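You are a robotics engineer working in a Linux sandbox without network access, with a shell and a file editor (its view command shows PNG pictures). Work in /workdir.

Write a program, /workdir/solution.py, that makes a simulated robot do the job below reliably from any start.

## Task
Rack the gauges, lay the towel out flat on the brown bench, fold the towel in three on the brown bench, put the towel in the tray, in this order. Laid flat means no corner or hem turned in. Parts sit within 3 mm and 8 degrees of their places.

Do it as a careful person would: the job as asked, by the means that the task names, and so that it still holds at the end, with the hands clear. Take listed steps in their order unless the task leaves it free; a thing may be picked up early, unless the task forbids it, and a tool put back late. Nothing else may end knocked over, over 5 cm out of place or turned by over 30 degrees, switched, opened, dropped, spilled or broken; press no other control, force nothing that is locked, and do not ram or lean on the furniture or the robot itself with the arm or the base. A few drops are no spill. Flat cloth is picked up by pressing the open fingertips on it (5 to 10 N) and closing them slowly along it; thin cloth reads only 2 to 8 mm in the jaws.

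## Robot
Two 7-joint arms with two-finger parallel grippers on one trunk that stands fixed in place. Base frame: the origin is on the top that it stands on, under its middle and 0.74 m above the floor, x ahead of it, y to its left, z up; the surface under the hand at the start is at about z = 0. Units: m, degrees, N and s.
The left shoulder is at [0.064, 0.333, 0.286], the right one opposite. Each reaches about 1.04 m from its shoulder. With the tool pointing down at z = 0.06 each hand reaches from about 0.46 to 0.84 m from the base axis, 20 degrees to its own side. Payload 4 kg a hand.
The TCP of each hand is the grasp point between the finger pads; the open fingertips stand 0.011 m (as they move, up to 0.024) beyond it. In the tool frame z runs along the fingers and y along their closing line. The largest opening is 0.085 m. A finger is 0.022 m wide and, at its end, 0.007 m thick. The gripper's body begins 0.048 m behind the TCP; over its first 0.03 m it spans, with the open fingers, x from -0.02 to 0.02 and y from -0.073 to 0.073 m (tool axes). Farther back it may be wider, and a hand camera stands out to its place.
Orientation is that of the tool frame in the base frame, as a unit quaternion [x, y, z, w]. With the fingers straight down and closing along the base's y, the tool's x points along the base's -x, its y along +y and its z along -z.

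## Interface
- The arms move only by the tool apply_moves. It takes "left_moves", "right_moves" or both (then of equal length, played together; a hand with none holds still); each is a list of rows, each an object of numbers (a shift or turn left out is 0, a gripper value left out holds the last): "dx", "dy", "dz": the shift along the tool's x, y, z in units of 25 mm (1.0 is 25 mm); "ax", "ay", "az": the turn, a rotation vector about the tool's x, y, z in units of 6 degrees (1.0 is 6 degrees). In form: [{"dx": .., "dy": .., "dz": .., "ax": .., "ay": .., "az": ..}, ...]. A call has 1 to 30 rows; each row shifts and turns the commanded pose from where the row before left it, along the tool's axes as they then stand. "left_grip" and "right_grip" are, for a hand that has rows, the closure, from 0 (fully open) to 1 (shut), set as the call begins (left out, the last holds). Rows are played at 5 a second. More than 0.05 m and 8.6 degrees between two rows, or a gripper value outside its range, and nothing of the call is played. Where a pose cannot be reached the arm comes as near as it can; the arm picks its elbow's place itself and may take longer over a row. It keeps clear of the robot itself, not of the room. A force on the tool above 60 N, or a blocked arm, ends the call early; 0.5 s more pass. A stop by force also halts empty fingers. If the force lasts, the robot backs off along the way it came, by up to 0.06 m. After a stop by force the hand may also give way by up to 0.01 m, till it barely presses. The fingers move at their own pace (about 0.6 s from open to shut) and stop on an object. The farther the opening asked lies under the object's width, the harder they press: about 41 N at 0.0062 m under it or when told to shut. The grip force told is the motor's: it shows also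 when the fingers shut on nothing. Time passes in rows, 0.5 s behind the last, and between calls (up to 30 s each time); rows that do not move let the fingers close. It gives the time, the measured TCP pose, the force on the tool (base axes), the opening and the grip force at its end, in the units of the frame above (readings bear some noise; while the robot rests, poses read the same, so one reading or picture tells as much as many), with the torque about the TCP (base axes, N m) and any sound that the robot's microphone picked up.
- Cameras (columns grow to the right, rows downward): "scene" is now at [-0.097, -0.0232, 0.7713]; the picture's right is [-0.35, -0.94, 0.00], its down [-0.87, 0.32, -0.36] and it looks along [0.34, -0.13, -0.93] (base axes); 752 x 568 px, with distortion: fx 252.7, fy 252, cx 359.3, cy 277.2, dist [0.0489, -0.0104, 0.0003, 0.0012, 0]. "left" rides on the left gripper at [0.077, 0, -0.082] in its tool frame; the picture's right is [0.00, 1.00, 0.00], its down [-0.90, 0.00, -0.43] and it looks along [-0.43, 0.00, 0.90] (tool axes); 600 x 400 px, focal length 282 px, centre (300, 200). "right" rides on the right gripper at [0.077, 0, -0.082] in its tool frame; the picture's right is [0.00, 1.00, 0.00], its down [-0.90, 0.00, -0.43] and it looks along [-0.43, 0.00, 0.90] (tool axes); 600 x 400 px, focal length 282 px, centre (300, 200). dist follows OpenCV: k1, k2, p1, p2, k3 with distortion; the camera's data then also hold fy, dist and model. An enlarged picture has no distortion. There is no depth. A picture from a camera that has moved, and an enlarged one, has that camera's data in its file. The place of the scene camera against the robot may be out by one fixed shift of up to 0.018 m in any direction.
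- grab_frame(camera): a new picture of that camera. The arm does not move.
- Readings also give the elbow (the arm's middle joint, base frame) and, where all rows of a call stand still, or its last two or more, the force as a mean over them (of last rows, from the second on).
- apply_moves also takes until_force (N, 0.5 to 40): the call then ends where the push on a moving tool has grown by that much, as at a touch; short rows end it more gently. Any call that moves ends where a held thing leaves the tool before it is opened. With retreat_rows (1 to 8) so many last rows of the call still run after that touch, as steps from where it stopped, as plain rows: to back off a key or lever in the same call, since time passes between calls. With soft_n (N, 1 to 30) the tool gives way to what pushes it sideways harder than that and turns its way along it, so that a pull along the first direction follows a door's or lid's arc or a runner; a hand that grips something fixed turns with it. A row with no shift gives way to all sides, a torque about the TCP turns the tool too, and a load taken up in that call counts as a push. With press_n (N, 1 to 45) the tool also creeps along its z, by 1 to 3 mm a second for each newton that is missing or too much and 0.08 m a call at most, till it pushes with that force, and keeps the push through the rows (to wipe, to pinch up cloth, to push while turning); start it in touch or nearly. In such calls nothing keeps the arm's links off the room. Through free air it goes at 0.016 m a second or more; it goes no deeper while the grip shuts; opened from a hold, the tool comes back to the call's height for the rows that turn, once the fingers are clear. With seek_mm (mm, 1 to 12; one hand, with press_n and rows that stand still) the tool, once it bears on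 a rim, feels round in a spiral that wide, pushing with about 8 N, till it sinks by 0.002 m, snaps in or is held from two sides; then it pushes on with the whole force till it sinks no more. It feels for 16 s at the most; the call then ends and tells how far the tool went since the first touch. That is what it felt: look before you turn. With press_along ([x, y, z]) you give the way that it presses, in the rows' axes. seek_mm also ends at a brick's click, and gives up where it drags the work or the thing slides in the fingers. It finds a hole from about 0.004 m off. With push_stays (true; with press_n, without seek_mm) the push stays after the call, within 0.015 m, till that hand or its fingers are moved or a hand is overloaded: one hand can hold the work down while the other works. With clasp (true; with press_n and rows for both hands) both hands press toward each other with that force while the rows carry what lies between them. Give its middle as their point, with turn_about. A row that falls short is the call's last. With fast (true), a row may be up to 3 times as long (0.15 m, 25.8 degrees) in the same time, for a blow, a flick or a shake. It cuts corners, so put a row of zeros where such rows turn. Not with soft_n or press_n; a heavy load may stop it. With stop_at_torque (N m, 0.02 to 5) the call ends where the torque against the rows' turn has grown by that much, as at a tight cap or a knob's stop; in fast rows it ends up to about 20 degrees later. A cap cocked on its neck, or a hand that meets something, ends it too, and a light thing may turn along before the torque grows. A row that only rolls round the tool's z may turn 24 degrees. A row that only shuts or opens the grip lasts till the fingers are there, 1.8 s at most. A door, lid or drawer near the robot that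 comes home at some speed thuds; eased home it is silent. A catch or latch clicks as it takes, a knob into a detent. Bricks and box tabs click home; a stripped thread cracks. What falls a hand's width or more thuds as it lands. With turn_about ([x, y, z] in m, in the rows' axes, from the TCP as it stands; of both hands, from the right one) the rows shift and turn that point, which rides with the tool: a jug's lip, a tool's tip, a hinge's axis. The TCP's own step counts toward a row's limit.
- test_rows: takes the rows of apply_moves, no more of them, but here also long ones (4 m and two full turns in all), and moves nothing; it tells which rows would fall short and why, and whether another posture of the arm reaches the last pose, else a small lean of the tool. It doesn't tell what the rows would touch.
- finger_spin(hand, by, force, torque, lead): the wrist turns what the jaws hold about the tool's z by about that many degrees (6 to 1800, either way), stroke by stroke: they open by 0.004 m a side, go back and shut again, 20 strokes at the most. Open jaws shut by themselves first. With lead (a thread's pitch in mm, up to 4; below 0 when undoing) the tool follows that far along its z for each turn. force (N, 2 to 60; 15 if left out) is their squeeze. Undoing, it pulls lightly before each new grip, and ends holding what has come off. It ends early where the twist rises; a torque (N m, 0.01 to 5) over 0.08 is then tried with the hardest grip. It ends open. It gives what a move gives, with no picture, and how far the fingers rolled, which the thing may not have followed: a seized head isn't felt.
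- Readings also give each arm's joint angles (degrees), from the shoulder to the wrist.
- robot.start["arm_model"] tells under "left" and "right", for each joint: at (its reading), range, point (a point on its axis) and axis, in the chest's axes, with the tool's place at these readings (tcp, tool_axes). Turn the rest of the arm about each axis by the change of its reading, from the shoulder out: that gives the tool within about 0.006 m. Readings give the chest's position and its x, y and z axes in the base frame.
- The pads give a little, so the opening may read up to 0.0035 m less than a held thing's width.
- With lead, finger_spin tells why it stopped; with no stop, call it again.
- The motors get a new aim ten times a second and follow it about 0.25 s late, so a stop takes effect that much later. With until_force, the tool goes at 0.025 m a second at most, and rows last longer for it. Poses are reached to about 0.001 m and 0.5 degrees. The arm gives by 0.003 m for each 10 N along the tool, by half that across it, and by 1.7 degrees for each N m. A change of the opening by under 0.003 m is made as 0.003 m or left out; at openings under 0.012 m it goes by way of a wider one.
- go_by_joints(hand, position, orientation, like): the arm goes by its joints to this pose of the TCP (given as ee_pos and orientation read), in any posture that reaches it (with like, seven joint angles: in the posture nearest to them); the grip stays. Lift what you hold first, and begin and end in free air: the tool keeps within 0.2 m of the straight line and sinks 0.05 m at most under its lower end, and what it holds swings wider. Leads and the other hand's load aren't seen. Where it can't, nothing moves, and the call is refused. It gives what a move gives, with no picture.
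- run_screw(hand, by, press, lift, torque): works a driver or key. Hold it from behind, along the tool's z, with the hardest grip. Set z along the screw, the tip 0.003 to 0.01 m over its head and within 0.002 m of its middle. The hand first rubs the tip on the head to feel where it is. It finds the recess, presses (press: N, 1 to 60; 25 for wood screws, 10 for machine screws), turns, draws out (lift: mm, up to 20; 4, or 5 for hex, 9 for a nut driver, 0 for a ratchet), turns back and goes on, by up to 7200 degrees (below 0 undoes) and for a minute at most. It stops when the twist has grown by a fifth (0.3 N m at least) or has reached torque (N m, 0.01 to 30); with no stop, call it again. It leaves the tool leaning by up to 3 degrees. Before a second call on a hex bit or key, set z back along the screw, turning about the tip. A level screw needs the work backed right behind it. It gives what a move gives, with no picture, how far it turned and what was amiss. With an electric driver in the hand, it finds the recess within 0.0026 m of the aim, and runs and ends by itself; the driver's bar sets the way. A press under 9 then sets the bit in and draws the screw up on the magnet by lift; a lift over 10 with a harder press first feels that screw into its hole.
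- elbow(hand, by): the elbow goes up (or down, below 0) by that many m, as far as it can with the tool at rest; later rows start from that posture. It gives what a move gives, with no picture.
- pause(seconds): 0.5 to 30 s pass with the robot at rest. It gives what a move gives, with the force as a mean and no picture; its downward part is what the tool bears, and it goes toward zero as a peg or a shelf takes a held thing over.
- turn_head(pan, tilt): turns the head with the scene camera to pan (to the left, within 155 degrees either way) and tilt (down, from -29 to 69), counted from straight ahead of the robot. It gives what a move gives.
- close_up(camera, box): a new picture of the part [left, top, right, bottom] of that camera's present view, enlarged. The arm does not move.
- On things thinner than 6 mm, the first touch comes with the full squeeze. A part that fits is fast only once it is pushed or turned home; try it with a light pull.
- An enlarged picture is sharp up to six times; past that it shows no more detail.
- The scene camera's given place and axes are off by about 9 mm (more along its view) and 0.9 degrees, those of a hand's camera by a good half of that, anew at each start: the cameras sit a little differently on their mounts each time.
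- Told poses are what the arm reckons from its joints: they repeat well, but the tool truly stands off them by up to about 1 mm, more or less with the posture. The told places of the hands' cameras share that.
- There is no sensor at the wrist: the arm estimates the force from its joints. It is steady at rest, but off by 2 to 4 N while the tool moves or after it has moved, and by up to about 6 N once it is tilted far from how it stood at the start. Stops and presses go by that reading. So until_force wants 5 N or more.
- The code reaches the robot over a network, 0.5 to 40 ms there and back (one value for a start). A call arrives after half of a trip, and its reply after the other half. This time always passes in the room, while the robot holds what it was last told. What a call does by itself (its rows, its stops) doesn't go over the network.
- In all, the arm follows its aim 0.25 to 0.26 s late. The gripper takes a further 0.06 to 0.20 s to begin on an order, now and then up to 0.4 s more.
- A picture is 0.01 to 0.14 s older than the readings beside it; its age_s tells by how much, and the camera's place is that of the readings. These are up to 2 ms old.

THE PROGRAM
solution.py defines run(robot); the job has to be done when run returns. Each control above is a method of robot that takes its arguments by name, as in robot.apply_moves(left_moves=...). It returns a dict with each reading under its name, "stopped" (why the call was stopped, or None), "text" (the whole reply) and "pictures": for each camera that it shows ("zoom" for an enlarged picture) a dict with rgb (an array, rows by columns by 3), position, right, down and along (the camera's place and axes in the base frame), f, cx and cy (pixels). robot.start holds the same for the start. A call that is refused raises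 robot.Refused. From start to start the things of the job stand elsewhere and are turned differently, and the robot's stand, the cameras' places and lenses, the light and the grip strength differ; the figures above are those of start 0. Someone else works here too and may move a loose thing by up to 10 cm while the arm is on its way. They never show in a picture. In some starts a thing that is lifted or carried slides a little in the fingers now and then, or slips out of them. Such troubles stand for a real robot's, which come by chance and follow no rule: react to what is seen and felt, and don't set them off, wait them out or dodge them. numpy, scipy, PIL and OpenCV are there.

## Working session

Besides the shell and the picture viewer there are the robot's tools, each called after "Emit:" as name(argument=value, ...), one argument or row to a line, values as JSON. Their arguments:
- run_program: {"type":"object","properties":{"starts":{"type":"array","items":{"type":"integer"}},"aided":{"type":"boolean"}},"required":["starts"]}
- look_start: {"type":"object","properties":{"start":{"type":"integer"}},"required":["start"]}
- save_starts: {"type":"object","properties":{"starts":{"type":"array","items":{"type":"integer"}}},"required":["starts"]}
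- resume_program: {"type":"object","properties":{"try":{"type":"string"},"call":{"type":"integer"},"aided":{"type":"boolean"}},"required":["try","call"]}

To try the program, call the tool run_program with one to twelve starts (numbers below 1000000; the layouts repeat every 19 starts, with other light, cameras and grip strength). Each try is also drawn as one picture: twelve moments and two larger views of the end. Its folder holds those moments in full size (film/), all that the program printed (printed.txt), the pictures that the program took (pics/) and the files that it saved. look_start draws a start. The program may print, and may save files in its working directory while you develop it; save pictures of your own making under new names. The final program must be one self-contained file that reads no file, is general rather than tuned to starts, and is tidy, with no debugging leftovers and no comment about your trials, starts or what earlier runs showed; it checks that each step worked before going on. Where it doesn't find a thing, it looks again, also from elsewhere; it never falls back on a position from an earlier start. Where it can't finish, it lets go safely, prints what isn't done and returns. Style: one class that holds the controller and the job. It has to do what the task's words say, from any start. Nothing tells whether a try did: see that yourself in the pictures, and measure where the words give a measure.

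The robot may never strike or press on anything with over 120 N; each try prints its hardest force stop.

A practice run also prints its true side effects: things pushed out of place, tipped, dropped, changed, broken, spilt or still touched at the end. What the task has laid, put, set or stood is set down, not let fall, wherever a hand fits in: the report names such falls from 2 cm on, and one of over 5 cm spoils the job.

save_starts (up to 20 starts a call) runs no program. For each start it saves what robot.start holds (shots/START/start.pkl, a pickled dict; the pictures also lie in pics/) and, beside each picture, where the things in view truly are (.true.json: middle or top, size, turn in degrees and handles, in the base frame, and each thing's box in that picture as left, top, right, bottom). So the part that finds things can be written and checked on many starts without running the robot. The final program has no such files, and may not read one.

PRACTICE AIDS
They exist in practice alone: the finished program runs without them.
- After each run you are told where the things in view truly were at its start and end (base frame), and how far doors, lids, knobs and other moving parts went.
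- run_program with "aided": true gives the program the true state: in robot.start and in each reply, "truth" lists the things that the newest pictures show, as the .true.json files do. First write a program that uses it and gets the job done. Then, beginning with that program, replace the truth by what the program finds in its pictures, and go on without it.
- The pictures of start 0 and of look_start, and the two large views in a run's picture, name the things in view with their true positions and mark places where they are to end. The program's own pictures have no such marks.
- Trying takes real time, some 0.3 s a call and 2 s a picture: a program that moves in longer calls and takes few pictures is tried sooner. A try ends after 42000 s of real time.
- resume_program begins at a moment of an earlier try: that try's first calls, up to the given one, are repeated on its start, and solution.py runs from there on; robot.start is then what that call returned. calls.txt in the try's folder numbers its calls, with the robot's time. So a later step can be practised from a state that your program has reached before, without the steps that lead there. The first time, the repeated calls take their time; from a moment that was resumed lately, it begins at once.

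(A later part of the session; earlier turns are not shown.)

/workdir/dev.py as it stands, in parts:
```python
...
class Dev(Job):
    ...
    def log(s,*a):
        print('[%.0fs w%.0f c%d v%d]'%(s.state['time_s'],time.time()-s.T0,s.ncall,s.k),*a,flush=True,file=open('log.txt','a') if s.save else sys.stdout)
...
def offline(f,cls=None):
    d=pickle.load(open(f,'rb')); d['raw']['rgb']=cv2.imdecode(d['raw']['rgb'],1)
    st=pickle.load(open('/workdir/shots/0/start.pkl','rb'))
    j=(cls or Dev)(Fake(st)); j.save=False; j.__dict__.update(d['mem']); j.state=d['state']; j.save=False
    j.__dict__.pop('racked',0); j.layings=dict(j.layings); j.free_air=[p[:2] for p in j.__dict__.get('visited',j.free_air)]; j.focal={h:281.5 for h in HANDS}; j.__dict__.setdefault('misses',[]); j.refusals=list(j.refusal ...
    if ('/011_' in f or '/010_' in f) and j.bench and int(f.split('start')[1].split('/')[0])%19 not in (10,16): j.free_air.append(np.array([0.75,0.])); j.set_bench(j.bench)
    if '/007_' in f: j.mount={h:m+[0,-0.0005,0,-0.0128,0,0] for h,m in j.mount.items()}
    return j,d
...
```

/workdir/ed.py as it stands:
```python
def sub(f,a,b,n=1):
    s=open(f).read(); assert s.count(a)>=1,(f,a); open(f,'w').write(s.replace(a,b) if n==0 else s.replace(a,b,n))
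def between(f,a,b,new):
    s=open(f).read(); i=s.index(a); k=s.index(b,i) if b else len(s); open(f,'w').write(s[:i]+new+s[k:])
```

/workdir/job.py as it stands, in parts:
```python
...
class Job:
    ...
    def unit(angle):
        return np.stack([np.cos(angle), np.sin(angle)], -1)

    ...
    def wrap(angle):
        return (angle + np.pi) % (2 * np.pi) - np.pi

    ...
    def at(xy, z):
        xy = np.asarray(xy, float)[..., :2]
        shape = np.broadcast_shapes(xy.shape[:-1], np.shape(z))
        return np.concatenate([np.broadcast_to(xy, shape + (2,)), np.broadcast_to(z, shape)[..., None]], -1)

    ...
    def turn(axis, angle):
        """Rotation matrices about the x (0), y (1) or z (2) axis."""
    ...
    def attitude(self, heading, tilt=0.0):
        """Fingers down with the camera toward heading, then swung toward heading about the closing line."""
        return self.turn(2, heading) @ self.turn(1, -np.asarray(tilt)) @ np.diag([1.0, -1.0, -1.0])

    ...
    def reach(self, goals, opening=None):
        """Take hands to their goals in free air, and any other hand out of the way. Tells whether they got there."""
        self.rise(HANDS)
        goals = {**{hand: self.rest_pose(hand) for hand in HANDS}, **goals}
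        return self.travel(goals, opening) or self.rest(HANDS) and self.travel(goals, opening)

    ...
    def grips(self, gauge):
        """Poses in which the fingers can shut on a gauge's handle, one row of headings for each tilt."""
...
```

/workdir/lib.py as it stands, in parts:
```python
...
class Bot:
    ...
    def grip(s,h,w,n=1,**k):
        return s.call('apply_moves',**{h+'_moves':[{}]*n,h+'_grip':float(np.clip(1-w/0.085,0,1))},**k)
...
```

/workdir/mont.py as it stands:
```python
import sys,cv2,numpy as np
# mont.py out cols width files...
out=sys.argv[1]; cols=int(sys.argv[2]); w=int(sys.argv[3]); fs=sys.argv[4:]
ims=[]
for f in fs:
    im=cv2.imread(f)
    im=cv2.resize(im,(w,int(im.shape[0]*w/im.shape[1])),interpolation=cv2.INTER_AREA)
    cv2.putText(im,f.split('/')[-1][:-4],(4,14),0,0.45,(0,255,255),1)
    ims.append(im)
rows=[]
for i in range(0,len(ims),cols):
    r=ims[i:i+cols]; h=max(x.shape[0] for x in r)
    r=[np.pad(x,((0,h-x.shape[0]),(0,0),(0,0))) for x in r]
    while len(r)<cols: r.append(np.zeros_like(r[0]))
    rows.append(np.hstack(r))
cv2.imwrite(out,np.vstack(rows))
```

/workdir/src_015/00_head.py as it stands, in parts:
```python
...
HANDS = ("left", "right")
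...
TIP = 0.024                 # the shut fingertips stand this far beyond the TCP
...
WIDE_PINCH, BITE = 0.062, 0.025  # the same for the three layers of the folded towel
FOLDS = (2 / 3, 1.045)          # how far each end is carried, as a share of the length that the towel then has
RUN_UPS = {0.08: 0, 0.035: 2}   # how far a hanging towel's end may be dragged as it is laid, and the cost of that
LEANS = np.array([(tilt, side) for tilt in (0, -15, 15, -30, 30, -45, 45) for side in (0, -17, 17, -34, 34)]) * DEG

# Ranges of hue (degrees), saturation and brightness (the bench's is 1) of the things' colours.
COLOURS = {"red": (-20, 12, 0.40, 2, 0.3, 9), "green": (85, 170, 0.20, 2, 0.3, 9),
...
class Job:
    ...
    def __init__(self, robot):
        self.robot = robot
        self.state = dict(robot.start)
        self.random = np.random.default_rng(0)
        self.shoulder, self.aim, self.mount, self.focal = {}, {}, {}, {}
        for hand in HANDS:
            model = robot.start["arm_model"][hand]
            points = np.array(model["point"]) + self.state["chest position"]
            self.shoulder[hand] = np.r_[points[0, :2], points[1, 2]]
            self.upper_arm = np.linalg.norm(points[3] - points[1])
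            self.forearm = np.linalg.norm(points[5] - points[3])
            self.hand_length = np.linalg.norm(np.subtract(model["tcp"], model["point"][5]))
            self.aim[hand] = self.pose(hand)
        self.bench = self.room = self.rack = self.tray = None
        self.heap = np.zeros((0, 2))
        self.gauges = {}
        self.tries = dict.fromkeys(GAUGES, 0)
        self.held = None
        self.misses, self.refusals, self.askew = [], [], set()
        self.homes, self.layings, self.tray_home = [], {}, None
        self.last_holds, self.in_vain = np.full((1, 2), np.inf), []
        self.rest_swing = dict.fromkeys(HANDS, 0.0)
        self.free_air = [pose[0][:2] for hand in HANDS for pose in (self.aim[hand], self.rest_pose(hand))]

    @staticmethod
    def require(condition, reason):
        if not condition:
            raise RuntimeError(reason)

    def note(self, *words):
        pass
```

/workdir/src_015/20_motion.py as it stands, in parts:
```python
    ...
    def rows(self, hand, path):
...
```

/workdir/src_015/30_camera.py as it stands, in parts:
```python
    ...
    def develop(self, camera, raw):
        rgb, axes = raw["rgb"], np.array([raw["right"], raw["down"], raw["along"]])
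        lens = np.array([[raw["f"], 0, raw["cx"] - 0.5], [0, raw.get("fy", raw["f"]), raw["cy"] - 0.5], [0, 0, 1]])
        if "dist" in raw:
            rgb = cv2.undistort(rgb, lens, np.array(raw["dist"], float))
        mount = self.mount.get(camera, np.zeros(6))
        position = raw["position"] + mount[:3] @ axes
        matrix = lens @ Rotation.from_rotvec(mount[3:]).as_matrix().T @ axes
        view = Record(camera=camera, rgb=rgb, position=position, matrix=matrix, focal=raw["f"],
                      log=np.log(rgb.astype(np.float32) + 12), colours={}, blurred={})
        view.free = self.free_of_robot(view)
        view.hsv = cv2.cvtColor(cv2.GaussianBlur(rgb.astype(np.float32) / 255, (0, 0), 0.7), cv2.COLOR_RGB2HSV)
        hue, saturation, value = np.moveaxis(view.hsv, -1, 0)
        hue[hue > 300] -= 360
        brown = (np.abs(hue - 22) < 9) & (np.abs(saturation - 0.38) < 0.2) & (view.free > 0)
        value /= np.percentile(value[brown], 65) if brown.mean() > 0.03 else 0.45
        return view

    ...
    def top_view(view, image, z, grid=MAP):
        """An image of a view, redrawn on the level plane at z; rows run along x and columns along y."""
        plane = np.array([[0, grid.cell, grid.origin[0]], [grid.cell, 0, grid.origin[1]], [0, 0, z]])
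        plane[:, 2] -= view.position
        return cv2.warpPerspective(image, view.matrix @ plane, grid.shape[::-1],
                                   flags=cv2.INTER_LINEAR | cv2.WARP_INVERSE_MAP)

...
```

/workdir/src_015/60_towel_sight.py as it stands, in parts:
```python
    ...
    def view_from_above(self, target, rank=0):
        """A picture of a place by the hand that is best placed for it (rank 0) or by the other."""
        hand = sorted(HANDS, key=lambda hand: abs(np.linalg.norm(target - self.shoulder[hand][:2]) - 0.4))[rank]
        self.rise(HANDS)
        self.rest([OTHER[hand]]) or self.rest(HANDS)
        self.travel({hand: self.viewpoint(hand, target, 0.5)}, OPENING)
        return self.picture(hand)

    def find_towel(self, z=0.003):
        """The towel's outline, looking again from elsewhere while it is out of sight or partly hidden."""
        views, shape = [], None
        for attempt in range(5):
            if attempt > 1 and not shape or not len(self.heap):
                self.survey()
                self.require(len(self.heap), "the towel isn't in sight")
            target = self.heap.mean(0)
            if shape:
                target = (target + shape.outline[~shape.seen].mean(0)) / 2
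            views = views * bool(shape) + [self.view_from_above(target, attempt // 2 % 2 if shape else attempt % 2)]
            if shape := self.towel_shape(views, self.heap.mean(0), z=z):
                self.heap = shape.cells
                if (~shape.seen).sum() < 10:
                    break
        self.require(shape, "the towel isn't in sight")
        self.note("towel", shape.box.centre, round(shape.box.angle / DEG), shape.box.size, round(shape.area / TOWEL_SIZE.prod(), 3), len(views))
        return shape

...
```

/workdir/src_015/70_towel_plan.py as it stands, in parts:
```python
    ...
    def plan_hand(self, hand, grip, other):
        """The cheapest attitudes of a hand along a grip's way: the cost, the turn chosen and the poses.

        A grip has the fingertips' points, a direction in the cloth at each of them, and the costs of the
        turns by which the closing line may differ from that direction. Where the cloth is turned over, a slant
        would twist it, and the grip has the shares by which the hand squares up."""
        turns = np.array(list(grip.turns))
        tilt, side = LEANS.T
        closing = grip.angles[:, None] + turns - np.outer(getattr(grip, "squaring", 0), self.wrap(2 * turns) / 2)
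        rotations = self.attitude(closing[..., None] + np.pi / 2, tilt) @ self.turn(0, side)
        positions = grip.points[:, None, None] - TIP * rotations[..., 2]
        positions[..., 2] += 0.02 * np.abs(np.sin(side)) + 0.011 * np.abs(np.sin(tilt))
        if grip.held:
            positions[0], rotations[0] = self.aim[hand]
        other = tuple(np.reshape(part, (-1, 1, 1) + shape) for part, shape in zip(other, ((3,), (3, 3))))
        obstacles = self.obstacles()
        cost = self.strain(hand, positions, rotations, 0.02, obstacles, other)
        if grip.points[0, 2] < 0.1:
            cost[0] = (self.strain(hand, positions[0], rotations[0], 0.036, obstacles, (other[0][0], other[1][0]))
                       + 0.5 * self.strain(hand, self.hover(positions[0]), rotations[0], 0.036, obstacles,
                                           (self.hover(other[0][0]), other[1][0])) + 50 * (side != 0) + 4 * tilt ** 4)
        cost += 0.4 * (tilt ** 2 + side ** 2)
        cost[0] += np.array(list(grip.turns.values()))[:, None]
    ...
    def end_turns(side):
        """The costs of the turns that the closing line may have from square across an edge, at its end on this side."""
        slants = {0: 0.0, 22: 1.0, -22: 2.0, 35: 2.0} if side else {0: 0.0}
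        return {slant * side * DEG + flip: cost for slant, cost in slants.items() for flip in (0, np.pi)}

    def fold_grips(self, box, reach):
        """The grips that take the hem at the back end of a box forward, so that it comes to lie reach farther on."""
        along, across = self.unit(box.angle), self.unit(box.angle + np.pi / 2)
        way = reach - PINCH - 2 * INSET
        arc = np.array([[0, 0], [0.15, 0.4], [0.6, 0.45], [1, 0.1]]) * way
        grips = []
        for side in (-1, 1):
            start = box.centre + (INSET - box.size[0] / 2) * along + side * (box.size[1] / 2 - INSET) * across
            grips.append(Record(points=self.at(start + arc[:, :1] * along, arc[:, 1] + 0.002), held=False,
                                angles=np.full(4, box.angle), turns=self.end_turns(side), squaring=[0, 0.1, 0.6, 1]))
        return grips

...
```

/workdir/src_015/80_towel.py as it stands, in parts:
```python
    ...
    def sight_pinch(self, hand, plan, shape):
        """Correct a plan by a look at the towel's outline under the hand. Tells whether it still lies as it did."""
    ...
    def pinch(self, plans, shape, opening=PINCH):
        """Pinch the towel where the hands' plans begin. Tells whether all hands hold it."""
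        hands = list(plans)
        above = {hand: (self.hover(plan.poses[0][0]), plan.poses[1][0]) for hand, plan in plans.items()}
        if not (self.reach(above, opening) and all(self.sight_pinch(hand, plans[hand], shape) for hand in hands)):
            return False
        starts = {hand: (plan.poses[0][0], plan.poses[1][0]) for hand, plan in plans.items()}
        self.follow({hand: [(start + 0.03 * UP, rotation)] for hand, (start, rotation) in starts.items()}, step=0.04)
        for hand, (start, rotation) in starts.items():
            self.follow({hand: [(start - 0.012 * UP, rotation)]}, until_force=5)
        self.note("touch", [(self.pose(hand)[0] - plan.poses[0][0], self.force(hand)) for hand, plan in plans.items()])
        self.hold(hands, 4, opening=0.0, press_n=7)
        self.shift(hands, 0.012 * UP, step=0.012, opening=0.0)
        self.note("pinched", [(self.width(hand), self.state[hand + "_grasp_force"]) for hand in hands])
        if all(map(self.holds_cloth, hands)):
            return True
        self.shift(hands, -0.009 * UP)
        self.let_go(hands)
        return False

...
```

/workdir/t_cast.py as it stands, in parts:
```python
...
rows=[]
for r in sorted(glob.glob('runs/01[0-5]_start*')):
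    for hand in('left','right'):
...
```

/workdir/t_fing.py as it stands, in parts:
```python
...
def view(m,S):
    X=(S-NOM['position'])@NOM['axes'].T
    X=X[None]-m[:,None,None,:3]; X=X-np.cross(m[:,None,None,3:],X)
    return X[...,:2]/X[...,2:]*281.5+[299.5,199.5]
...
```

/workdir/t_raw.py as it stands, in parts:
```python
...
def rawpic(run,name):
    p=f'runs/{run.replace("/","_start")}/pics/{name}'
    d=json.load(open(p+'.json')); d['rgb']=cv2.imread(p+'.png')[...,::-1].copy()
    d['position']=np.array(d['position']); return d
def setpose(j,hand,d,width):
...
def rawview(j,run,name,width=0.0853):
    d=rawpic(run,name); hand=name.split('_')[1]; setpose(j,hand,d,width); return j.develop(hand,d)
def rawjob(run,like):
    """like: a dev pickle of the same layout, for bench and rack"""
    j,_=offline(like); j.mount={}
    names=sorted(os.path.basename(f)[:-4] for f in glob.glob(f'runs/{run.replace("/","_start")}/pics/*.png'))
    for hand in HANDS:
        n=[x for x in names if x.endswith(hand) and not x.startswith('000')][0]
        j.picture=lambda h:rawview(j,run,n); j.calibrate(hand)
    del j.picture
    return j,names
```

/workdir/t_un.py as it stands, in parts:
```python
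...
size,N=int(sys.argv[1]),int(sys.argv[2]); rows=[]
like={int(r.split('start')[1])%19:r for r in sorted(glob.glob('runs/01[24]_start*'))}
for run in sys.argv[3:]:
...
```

View /workdir/v/sheet.png

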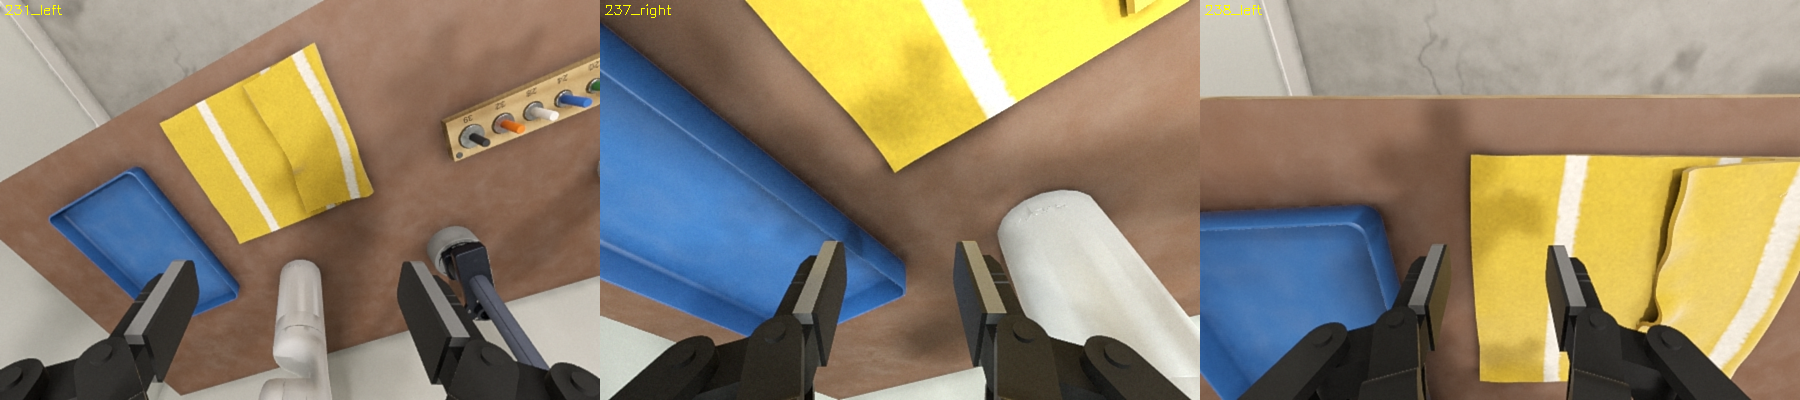

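```bash
cd /workdir && cp job.py job_015.py && python3 - <<'EOF'
from ed import *
f='src/00_head.py'
sub(f,'''# Ranges of hue''','''# The bench's red, green and blue in a picture without a colour cast.
BENCH_TINT = np.array([1.3, 1.0, 0.82])
# Ranges of hue''')
sub(f,'''FOLDS = (2 / 3''','''SETBACK = 0.017                 # how much nearer to the hem a fold's pinch is made, for each radian of its slant
FOLDS = (2 / 3''')
sub(f,"self.shoulder, self.aim, self.mount, self.focal = {}, {}, {}, {}","self.shoulder, self.aim, self.mount, self.focal, self.gains = {}, {}, {}, {}, {}")
sub(f,"self.last_holds, self.in_vain = np.full((1, 2), np.inf), []","self.last_holds, self.in_vain, self.mismatches = np.full((1, 2), np.inf), [], 0")
f='src/30_camera.py'
between(f,"        view.hsv = cv2.cvtColor(","    @staticmethod\n    def colour",'''        view.hsv = self.balanced_hsv(view)
        return view

    def balanced_hsv(self, view):
        """Hue, saturation and brightness, with the bench as the measure of the light and of the camera's colour cast."""
        rgb = cv2.GaussianBlur(view.rgb.astype(np.float32) / 255, (0, 0), 0.7) * self.gains.get(view.camera, 1)
        hsv = cv2.cvtColor(rgb, cv2.COLOR_RGB2HSV)
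        hue, saturation, value = np.moveaxis(hsv, -1, 0)
        hue[hue > 300] -= 360
        brown = (np.abs(hue - 22) < 9) & (np.abs(saturation - 0.38) < 0.2) & (view.free > 0)
        if view.camera not in self.gains and brown.mean() > 0.2:
            gains = (BENCH_TINT / np.median(rgb[brown], 0)) ** 0.65
            self.gains[view.camera] = np.float32(gains / gains.max())
            return self.balanced_hsv(view)
        value /= np.percentile(value[brown], 65) if brown.mean() > 0.03 else 0.45
        return hsv

''')
f='src/60_towel_sight.py'
sub(f,'''            views = views * bool(shape) + [self.view_from_above(target, attempt // 2 % 2 if shape else attempt % 2)]
''','''            rank = (self.mismatches // 2 + (attempt // 2 if shape else attempt)) % 2
            views = views * bool(shape) + [self.view_from_above(target, rank)]
''')
sub(f,"looking again from elsewhere while it is out of sight or partly hidden.\"\"\"","""looking again from elsewhere while it is out of sight or partly hidden.

        When close looks have twice failed to confirm an outline, the other hand's camera is tried first.\"\"\"""")
f='src/80_towel.py'
sub(f,'''        if not (self.reach(above, opening) and all(self.sight_pinch(hand, plans[hand], shape) for hand in hands)):
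            return False
''','''        if not self.reach(above, opening):
            return False
        if not all(self.sight_pinch(hand, plan, shape) for hand, plan in plans.items()):
            self.mismatches += 1
            return False
''')
f='src/70_towel_plan.py'
between(f,'''        turns by which the closing line may differ''','''        positions[..., 2] += 0.02''','''        turns by which the closing line may differ from that direction. Where the cloth is turned over, a slant
        would twist it: such a grip has the shares of the slant that are kept, and it begins nearer to the hem."""
        turns, (tilt, side) = np.array(list(grip.turns)), LEANS.T
        points, closing = grip.points[:, None], grip.angles[:, None] + turns
        if hasattr(grip, "kept"):
            slants = self.wrap(2 * turns) / 2
            closing = closing - np.outer(1 - grip.kept, slants)
            points = points - SETBACK * np.outer(grip.kept, np.abs(slants))[..., None] * self.at(self.unit(grip.angles[0]), 0)
        rotations = self.attitude(closing[..., None] + np.pi / 2, tilt) @ self.turn(0, side)
        positions = points[:, :, None] - TIP * rotations[..., 2]
''')
sub(f,'''            grips.append(Record(points=self.at(start + arc[:, :1] * along, arc[:, 1] + 0.002), held=False,
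                                angles=np.full(4, box.angle), turns=self.end_turns(side), squaring=[0, 0.1, 0.6, 1]))''',
'''            grips.append(Record(points=self.at(start + arc[:, :1] * along, arc[:, 1] + 0.002), held=False,
                                angles=np.full(4, box.angle), turns=self.end_turns(side), kept=np.array([1, 0.9, 0.4, 0])))''')
sub('dev.py',"j.__dict__.pop('racked',0);","j.gains=dict(d['mem'].get('gains',{})); j.__dict__.pop('racked',0);")
sub('t_raw.py',"j.mount={}","j.mount={}; j.gains={}")
EOF
./build.sh && python3 make.py && cat > t_gain.py <<'EOF'
# gains found from the first pictures of each run vs. those from the high pictures
from t_raw import *
like={int(r.split('start')[1])%19:r for r in sorted(glob.glob('runs/01[24]_start*'))}
j,_=offline(sorted(glob.glob(like[1]+'/v*.pkl'))[-1])
for r in sorted(glob.glob('runs/01[245]_start*')):
    run=r[5:].replace('_start','/'); names=sorted(os.path.basename(f)[:-4] for f in glob.glob(r+'/pics/*.png')); out=[]
    for h in HANDS:
        j.gains={}; mine=[n for n in names if n[4:]==h and n[:3]!='000']
        for k,n in enumerate(mine):
            rawview(j,run,n)
            if j.gains: break
        g=j.gains[h]; j.gains={}
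        for n in mine:
            if rawpic(run,n)['position'][2]>0.4 and int(n[:3])>23 and not j.gains: rawview(j,run,n)
        out.append(f'{h[0]} pic{k} {g} d={np.abs(np.log(g/j.gains.get(h,g))).max():.3f}')
    print(run,*out)
EOF
python3 t_gain.py
```

```text
2057 lines; over 120/125/130: [3, 1, 0]
012/78 l pic0 [0.9472 0.9721 1.    ] d=0.014 r pic0 [0.9702 0.9701 1.    ] d=0.004
012/79 l pic0 [0.9907 1.     0.9956] d=0.002 r pic0 [0.9981 1.     0.9895] d=0.003
012/82 l pic0 [1.     0.9609 0.9294] d=0.011 r pic0 [1.     0.9584 0.9252] d=0.002
012/85 l pic0 [1.     0.9952 0.9542] d=0.002 r pic0 [1.     0.9755 0.9643] d=0.003
012/86 l pic0 [1.     0.9522 0.9227] d=0.029 r pic0 [1.     0.9677 0.9561] d=0.010
012/87 l pic0 [0.9532 0.9701 1.    ] d=0.006 r pic0 [1.    0.99  0.993] d=0.002
012/89 l pic0 [1.     0.9767 0.9549] d=0.022 r pic0 [1.     0.9745 0.949 ] d=0.005
012/90 l pic0 [0.9529 0.9517 1.    ] d=0.013 r pic0 [0.9201 0.9301 1.    ] d=0.007
012/91 l pic0 [0.9672 0.9732 1.    ] d=0.002 r pic0 [0.9634 0.9715 1.    ] d=0.015
012/92 l pic0 [0.9988 1.     0.9768] d=0.003 r pic0 [0.9919 1.     0.9776] d=0.005
012/93 l pic0 [1.     0.976  0.9653] d=0.014 r pic0 [1.     0.9994 0.9966] d=0.002
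012/94 l pic0 [0.9891 0.9883 1.    ] d=0.004 r pic0 [1.     0.982  0.9682] d=0.007
014/100 l pic0 [0.9498 0.9743 1.    ] d=0.029 r pic0 [1.     0.9954 0.9933] d=0.007
014/101 l pic0 [1.     0.9881 0.9782] d=0.017 r pic0 [1.     0.9909 0.9671] d=0.008
014/102 l pic0 [1.     0.9749 0.9713] d=0.008 r pic0 [1.     0.9693 0.9465] d=0.008
014/104 l pic0 [0.9954 0.9996 1.    ] d=0.014 r pic0 [1.     0.9968 0.9887] d=0.003
014/105 l pic0 [0.9593 0.9752 1.    ] d=0.034 r pic0 [0.9191 0.9606 1.    ] d=0.021
014/110 l pic0 [0.9844 1.     0.9964] d=0.002 r pic0 [0.9576 0.9844 1.    ] d=0.014Traceback (most recent call last):
  File "/workdir/t_gain.py", line 12, in <module>
    g=j.gains[h]; j.gains={}
      ~~~~~~~^^^
KeyError: 'right'
```

```bash
cd /workdir && ls runs/014_start111/pics | grep -c right; ls runs/014_start111/pics | grep png | head -40 | tr '\n' ' '; python3 - <<'EOF'
import sys; sys.path.insert(0,'/workdir')
from t_raw import *
j,_=offline(sorted(glob.glob('runs/014_start111/v*.pkl'))[-1])
for run in ('014/111','015/206'):
  names=sorted(os.path.basename(f)[:-4] for f in glob.glob(f'runs/{run.replace("/","_start")}/pics/*.png'))
  for n in [n for n in names if n[4:] in HANDS][2:14]:
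    j.gains={n[4:]:np.float32(1)}; v=rawview(j,run,n); h,s,_=np.moveaxis(v.hsv,-1,0)
    br=(abs(h-22)<9)&(abs(s-.38)<.2)&(v.free>0); b2=(abs(h-18)<16)&(abs(s-.36)<.24)&(v.free>0)
    print(run,n,v.free.mean().round(2),br.mean().round(2),b2.mean().round(2),np.median(v.hsv[b2],0))
EOF
```

```text
56
000_left.png 000_right.png 000_scene.png 003_left.png 006_right.png 007_left.png 008_right.png 011_left.png 014_right.png 017_left.png 020_right.png 022_scene.png 026_left.png 029_left.png 033_right.png 036_right.png 038_right.png 044_left.png 045_zoom.png 053_zoom.png 059_zoom.png 065_right.png 066_zoom.png 073_zoom.png 079_zoom.png 082_right.png 083_zoom.png 090_zoom.png 096_zoom.png 101_left.png 102_zoom.png 109_zoom.png 115_zoom.png 120_right.png 121_zoom.png 127_zoom.png 133_zoom.png 136_right.png 137_zoom.png 144_zoom.png 014/111 003_left 0.82 0.47 0.48 [21.022   0.2586  0.9805]
014/111 006_right 0.84 0.01 0.25 [31.822   0.1519  0.7039]
014/111 007_left 0.82 0.47 0.48 [20.9936  0.2576  0.9802]
014/111 008_right 0.84 0.01 0.26 [31.8055  0.1522  0.678 ]
014/111 011_left 0.81 0.54 0.55 [21.3743  0.2718  0.9735]
014/111 014_right 0.83 0.01 0.23 [32.0817  0.1602  0.7219]
014/111 017_left 0.84 0.42 0.43 [21.6116  0.2766  0.9747]
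014/111 020_right 0.86 0.02 0.36 [31.9496  0.1562  0.7851]
014/111 026_left 0.74 0.51 0.53 [21.1418  0.2629  0.9664]
014/111 029_left 0.81 0.41 0.42 [21.0277  0.2578  0.9791]
014/111 033_right 0.75 0.03 0.26 [31.7518  0.167   0.6609]
014/111 036_right 0.82 0.01 0.27 [31.9066  0.1466  0.7387]
015/206 003_left 0.82 0.48 0.5 [22.7285  0.3033  0.9752]
015/206 006_right 0.84 0.65 0.65 [23.8347  0.3848  0.9547]
015/206 007_left 0.82 0.48 0.5 [22.7002  0.3042  0.9753]
015/206 008_right 0.84 0.65 0.65 [23.8273  0.3836  0.9543]
015/206 011_left 0.81 0.53 0.54 [22.8517  0.3149  0.9632]
015/206 014_right 0.83 0.59 0.59 [24.0288  0.3967  0.8951]
015/206 017_left 0.84 0.36 0.37 [23.0229  0.3155  0.9598]
015/206 020_right 0.86 0.57 0.57 [24.0961  0.3984  0.9658]
015/206 026_left 0.74 0.52 0.53 [22.6623  0.3043  0.9697]
015/206 029_left 0.81 0.42 0.44 [22.7422  0.3036  0.9727]
015/206 033_right 0.75 0.56 0.57 [23.789   0.3951  0.9441]
015/206 036_right 0.82 0.53 0.54 [23.8428  0.3831  0.9719]
```

```bash
cd /workdir && python3 mont.py v/sheet.png 4 440 runs/014_start111/pics/{003_left,006_right,$(ls runs/014_start111/pics | grep right.png | tail -8 | head -1 | cut -d. -f1),079_zoom}.png runs/015_start209/pics/{003_left,006_right}.png runs/015_start200/pics/{003_left,006_right}.png runs/015_start206/pics/{003_left,006_right}.png runs/015_start202/pics/{003_left,006_right}.png
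```

```text
(no output)
```

View /workdir/v/sheet.png

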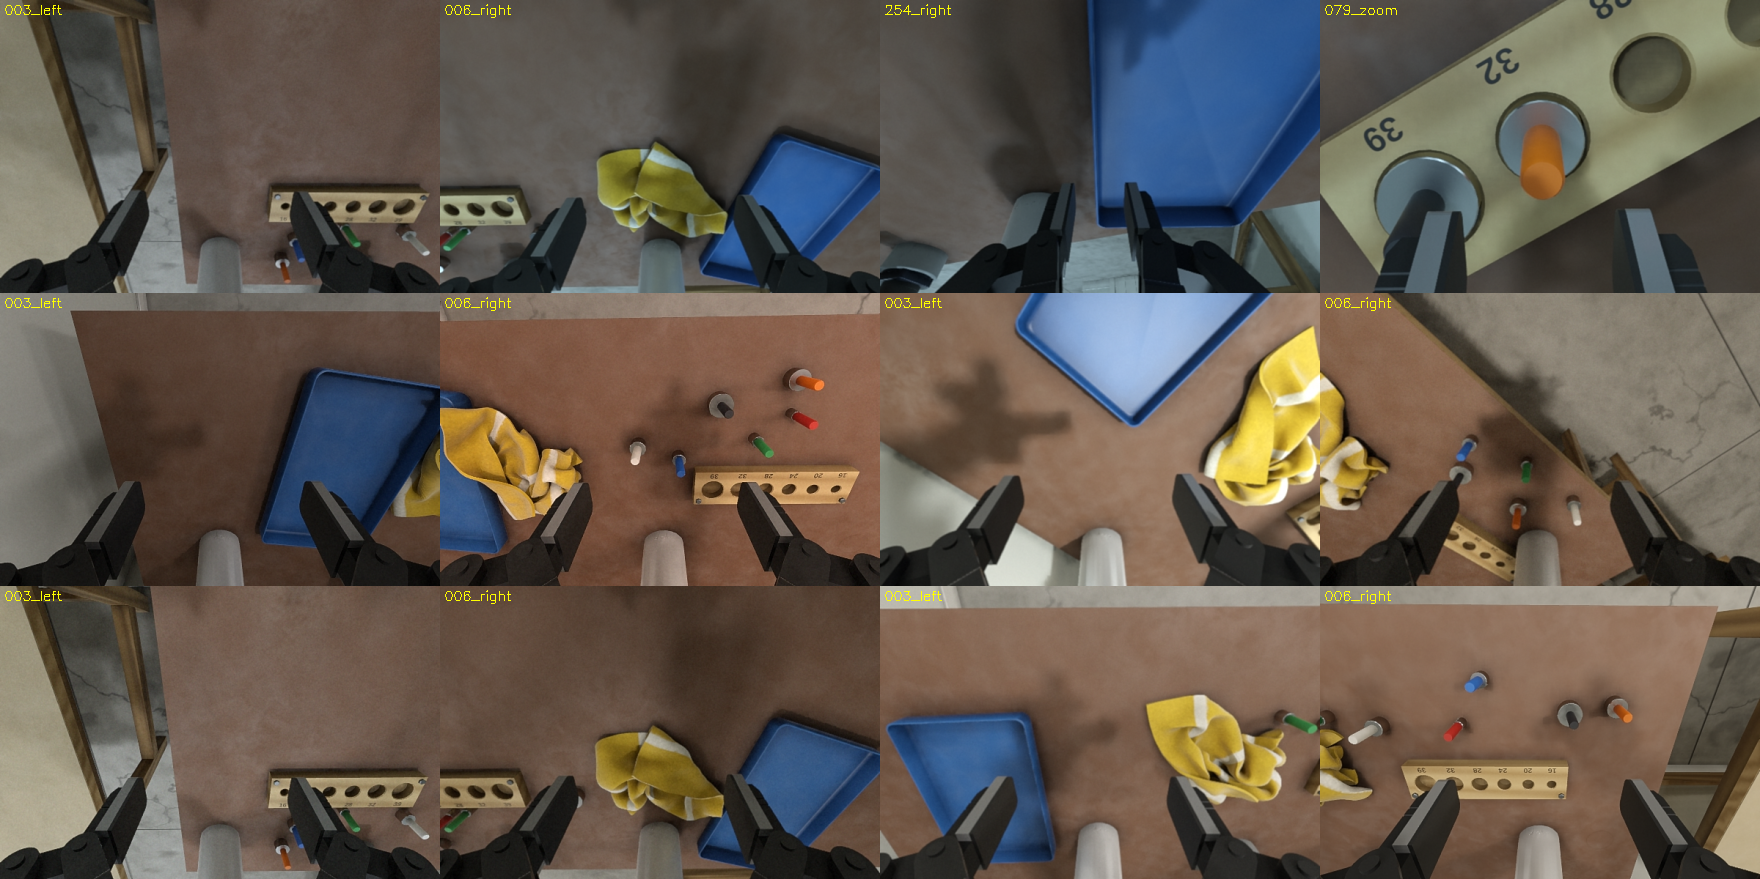

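```bash
cd /workdir && python3 - <<'EOF'
from ed import *
f='src/30_camera.py'
between(f,"        view.hsv = self.balanced_hsv(view)","    @staticmethod\n    def colour",'''        if camera not in self.gains:
            self.gains[camera] = self.white_balance(view)
        balanced = cv2.GaussianBlur(rgb.astype(np.float32) / 255, (0, 0), 0.7) * self.gains[camera]
        view.hsv = cv2.cvtColor(balanced, cv2.COLOR_RGB2HSV)
        hue, saturation, value = np.moveaxis(view.hsv, -1, 0)
        hue[hue > 300] -= 360
        brown = (np.abs(hue - 22) < 9) & (np.abs(saturation - 0.38) < 0.2) & (view.free > 0)
        value /= np.percentile(value[brown], 65) if brown.mean() > 0.03 else 0.45
        return view

    def white_balance(self, view):
        """The gains that take most of a camera's colour cast away, judged by the bench in front of the robot."""
        grid = Record(origin=np.array([0.05, -0.38]), shape=(80, 152), cell=0.005)
        rgb = np.float32(self.top_view(view, view.rgb, 0.0, grid)[self.top_view(view, view.free, 0.0, grid) > 0])
        bare = rgb[(rgb[:, 2] > 0.42 * rgb[:, 0]) & (rgb[:, 2] < 1.1 * rgb[:, 0])]
        gains = (BENCH_TINT / np.median(bare, 0)) ** 0.75 if len(bare) > 300 else np.ones(3)
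        return np.float32(gains / gains[1])

''')
EOF
./build.sh; cat > t_gain.py <<'EOF'
from t_raw import *
j,_=offline(sorted(glob.glob('runs/014_start96/v*.pkl'))[-1]); rows=[]
for r in sorted(glob.glob('runs/01[0-5]_start*')):
    run=r[5:].replace('_start','/'); names=sorted(os.path.basename(f)[:-4] for f in glob.glob(r+'/pics/*.png'))
    for h in HANDS:
        j.gains={}; mine=[n for n in names if n[4:]==h and n[:3]!='000']
        if not mine: continue
        rawview(j,run,mine[0]); g=j.gains[h]; Y=[];S=[]
        for n in [n for n in mine if abs(rawpic(run,n)['position'][2]-0.5)<0.03][:10]:
            rgb=cv2.GaussianBlur(rawpic(run,n)['rgb'].astype(np.float32)/255,(0,0),0.7); hu,s,v=np.moveaxis(cv2.cvtColor(rgb*g,cv2.COLOR_RGB2HSV),-1,0)
            y=(abs(hu-50)<14)&(s>0.55)
            if y.sum()<5000: continue
            c=cv2.morphologyEx(np.uint8(y),cv2.MORPH_CLOSE,np.ones((15,15),np.uint8))>0
            st=cv2.erode(np.uint8(c&~y),np.ones((4,4),np.uint8))>0; st&=v>np.median(v[y])*0.9
            if st.sum()>50: Y.append(np.median(rgb[y],0));S.append(np.median(rgb[st],0))
        if Y: rows.append((run+h[0],g,np.median(Y,0),np.median(S,0)))
hsv=lambda c:cv2.cvtColor(np.float32(c)[None,None],cv2.COLOR_RGB2HSV)[0,0]
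G=np.array([x[1] for x in rows]); print(len(rows),'gain median',np.median(G,0),G.min(0),G.max(0))
for e in (0,0.5,0.65,0.75,0.9,1):
    S=np.array([x[3]*x[1]**(e/0.75) for x in rows]); Y=np.array([hsv(x[2]*x[1]**(e/0.75)) for x in rows]); sat=np.array([hsv(s)[1] for s in S])
    print(e,'stripe chroma sd',np.log(S[:,::2]/S[:,1:2]).std(0),'sat',np.sort(sat)[[0,len(sat)//2,-3,-2,-1]],'yellow hue',np.sort(Y[:,0])[[0,1,-2,-1]],'sat',Y[:,1].min().round(2))
EOF
python3 t_gain.py
```

```text
98 gain median [1.0045 1.     1.0016] [0.8982 1.     0.9069] [1.1788 1.     1.0993]
0 stripe chroma sd [0.0292 0.0328] sat [0.0151 0.1056 0.1795 0.2085 0.2234] yellow hue [41.6379 44.4859 58.807  59.6544] sat 0.63
0.5 stripe chroma sd [0.0137 0.0181] sat [0.0141 0.1024 0.1457 0.1492 0.1551] yellow hue [44.4549 45.3078 50.8003 60.1477] sat 0.63
0.65 stripe chroma sd [0.0123 0.017 ] sat [0.0183 0.101  0.1399 0.1474 0.1597] yellow hue [44.1672 45.1886 49.2587 60.5552] sat 0.63
0.75 stripe chroma sd [0.0129 0.0176] sat [0.0211 0.102  0.1439 0.1486 0.1627] yellow hue [43.9767 45.1096 48.9434 60.8262] sat 0.63
0.9 stripe chroma sd [0.0158 0.0204] sat [0.0253 0.1039 0.1537 0.1658 0.1672] yellow hue [43.6929 44.9917 49.4578 61.2321] sat 0.63
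1 stripe chroma sd [0.0187 0.023 ] sat [0.0281 0.1045 0.1702 0.1801 0.1828] yellow hue [43.5051 43.9487 49.8805 61.5021] sat 0.63
```

```bash
cd /workdir; ls; ls src; awk 'length>120' final.py; wc -l final.py; grep -n "white_balance" -n src/*
```

```text
__pycache__
build.sh
dev.py
ed.py
final.py
job.py
job_015.py
lg.sh
lib.py
make.py
mont.py
pics
runs
shots
solution.py
src
src_010
src_011
src_012
src_014
src_015
start0
t_b2.py
t_b3.py
t_b4.py
t_b5.py
t_bench.py
t_bias.py
t_bias2.py
t_cast.py
t_chk.py
t_chk2.py
t_chk3.py
t_col.py
t_corner.py
t_crop.py
t_dry.py
t_find.py
t_fing.py
t_floor.py
t_floor2.py
t_floor3.py
t_floor4.py
t_fold.py
t_gain.py
t_gap.py
t_gp.py
t_held.py
t_held2.py
t_home.py
t_home2.py
t_home3.py
t_hs.py
t_ind.py
t_lay.py
t_lie.py
t_mock.py
t_pad.py
t_pick.py
t_pick2.py
t_pin.py
t_plan.py
t_plan2.py
t_rack.py
t_raw.py
t_room.py
t_route.py
t_seat.py
t_seq.py
t_sp.py
t_stow.py
t_stow2.py
t_str.py
t_str2.py
t_top.py
t_un.py
t_view.py
t_wb.py
tw.sh
v
wrapper.py
00_head.py
10_geometry.py
20_motion.py
30_camera.py
40_find.py
50_gauges.py
60_towel_sight.py
70_towel_plan.py
80_towel.py
99_tail.py
        """Hue, saturation and brightness, with the bench as the measure of the light and of the camera's colour cast."""
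            points = points - SETBACK * np.outer(grip.kept, np.abs(slants))[..., None] * self.at(self.unit(grip.angles[0]), 0)
                                angles=np.full(4, box.angle), turns=self.end_turns(side), kept=np.array([1, 0.9, 0.4, 0])))
2056 final.py
src/30_camera.py:23:            self.gains[camera] = self.white_balance(view)
src/30_camera.py:32:    def white_balance(self, view):
```

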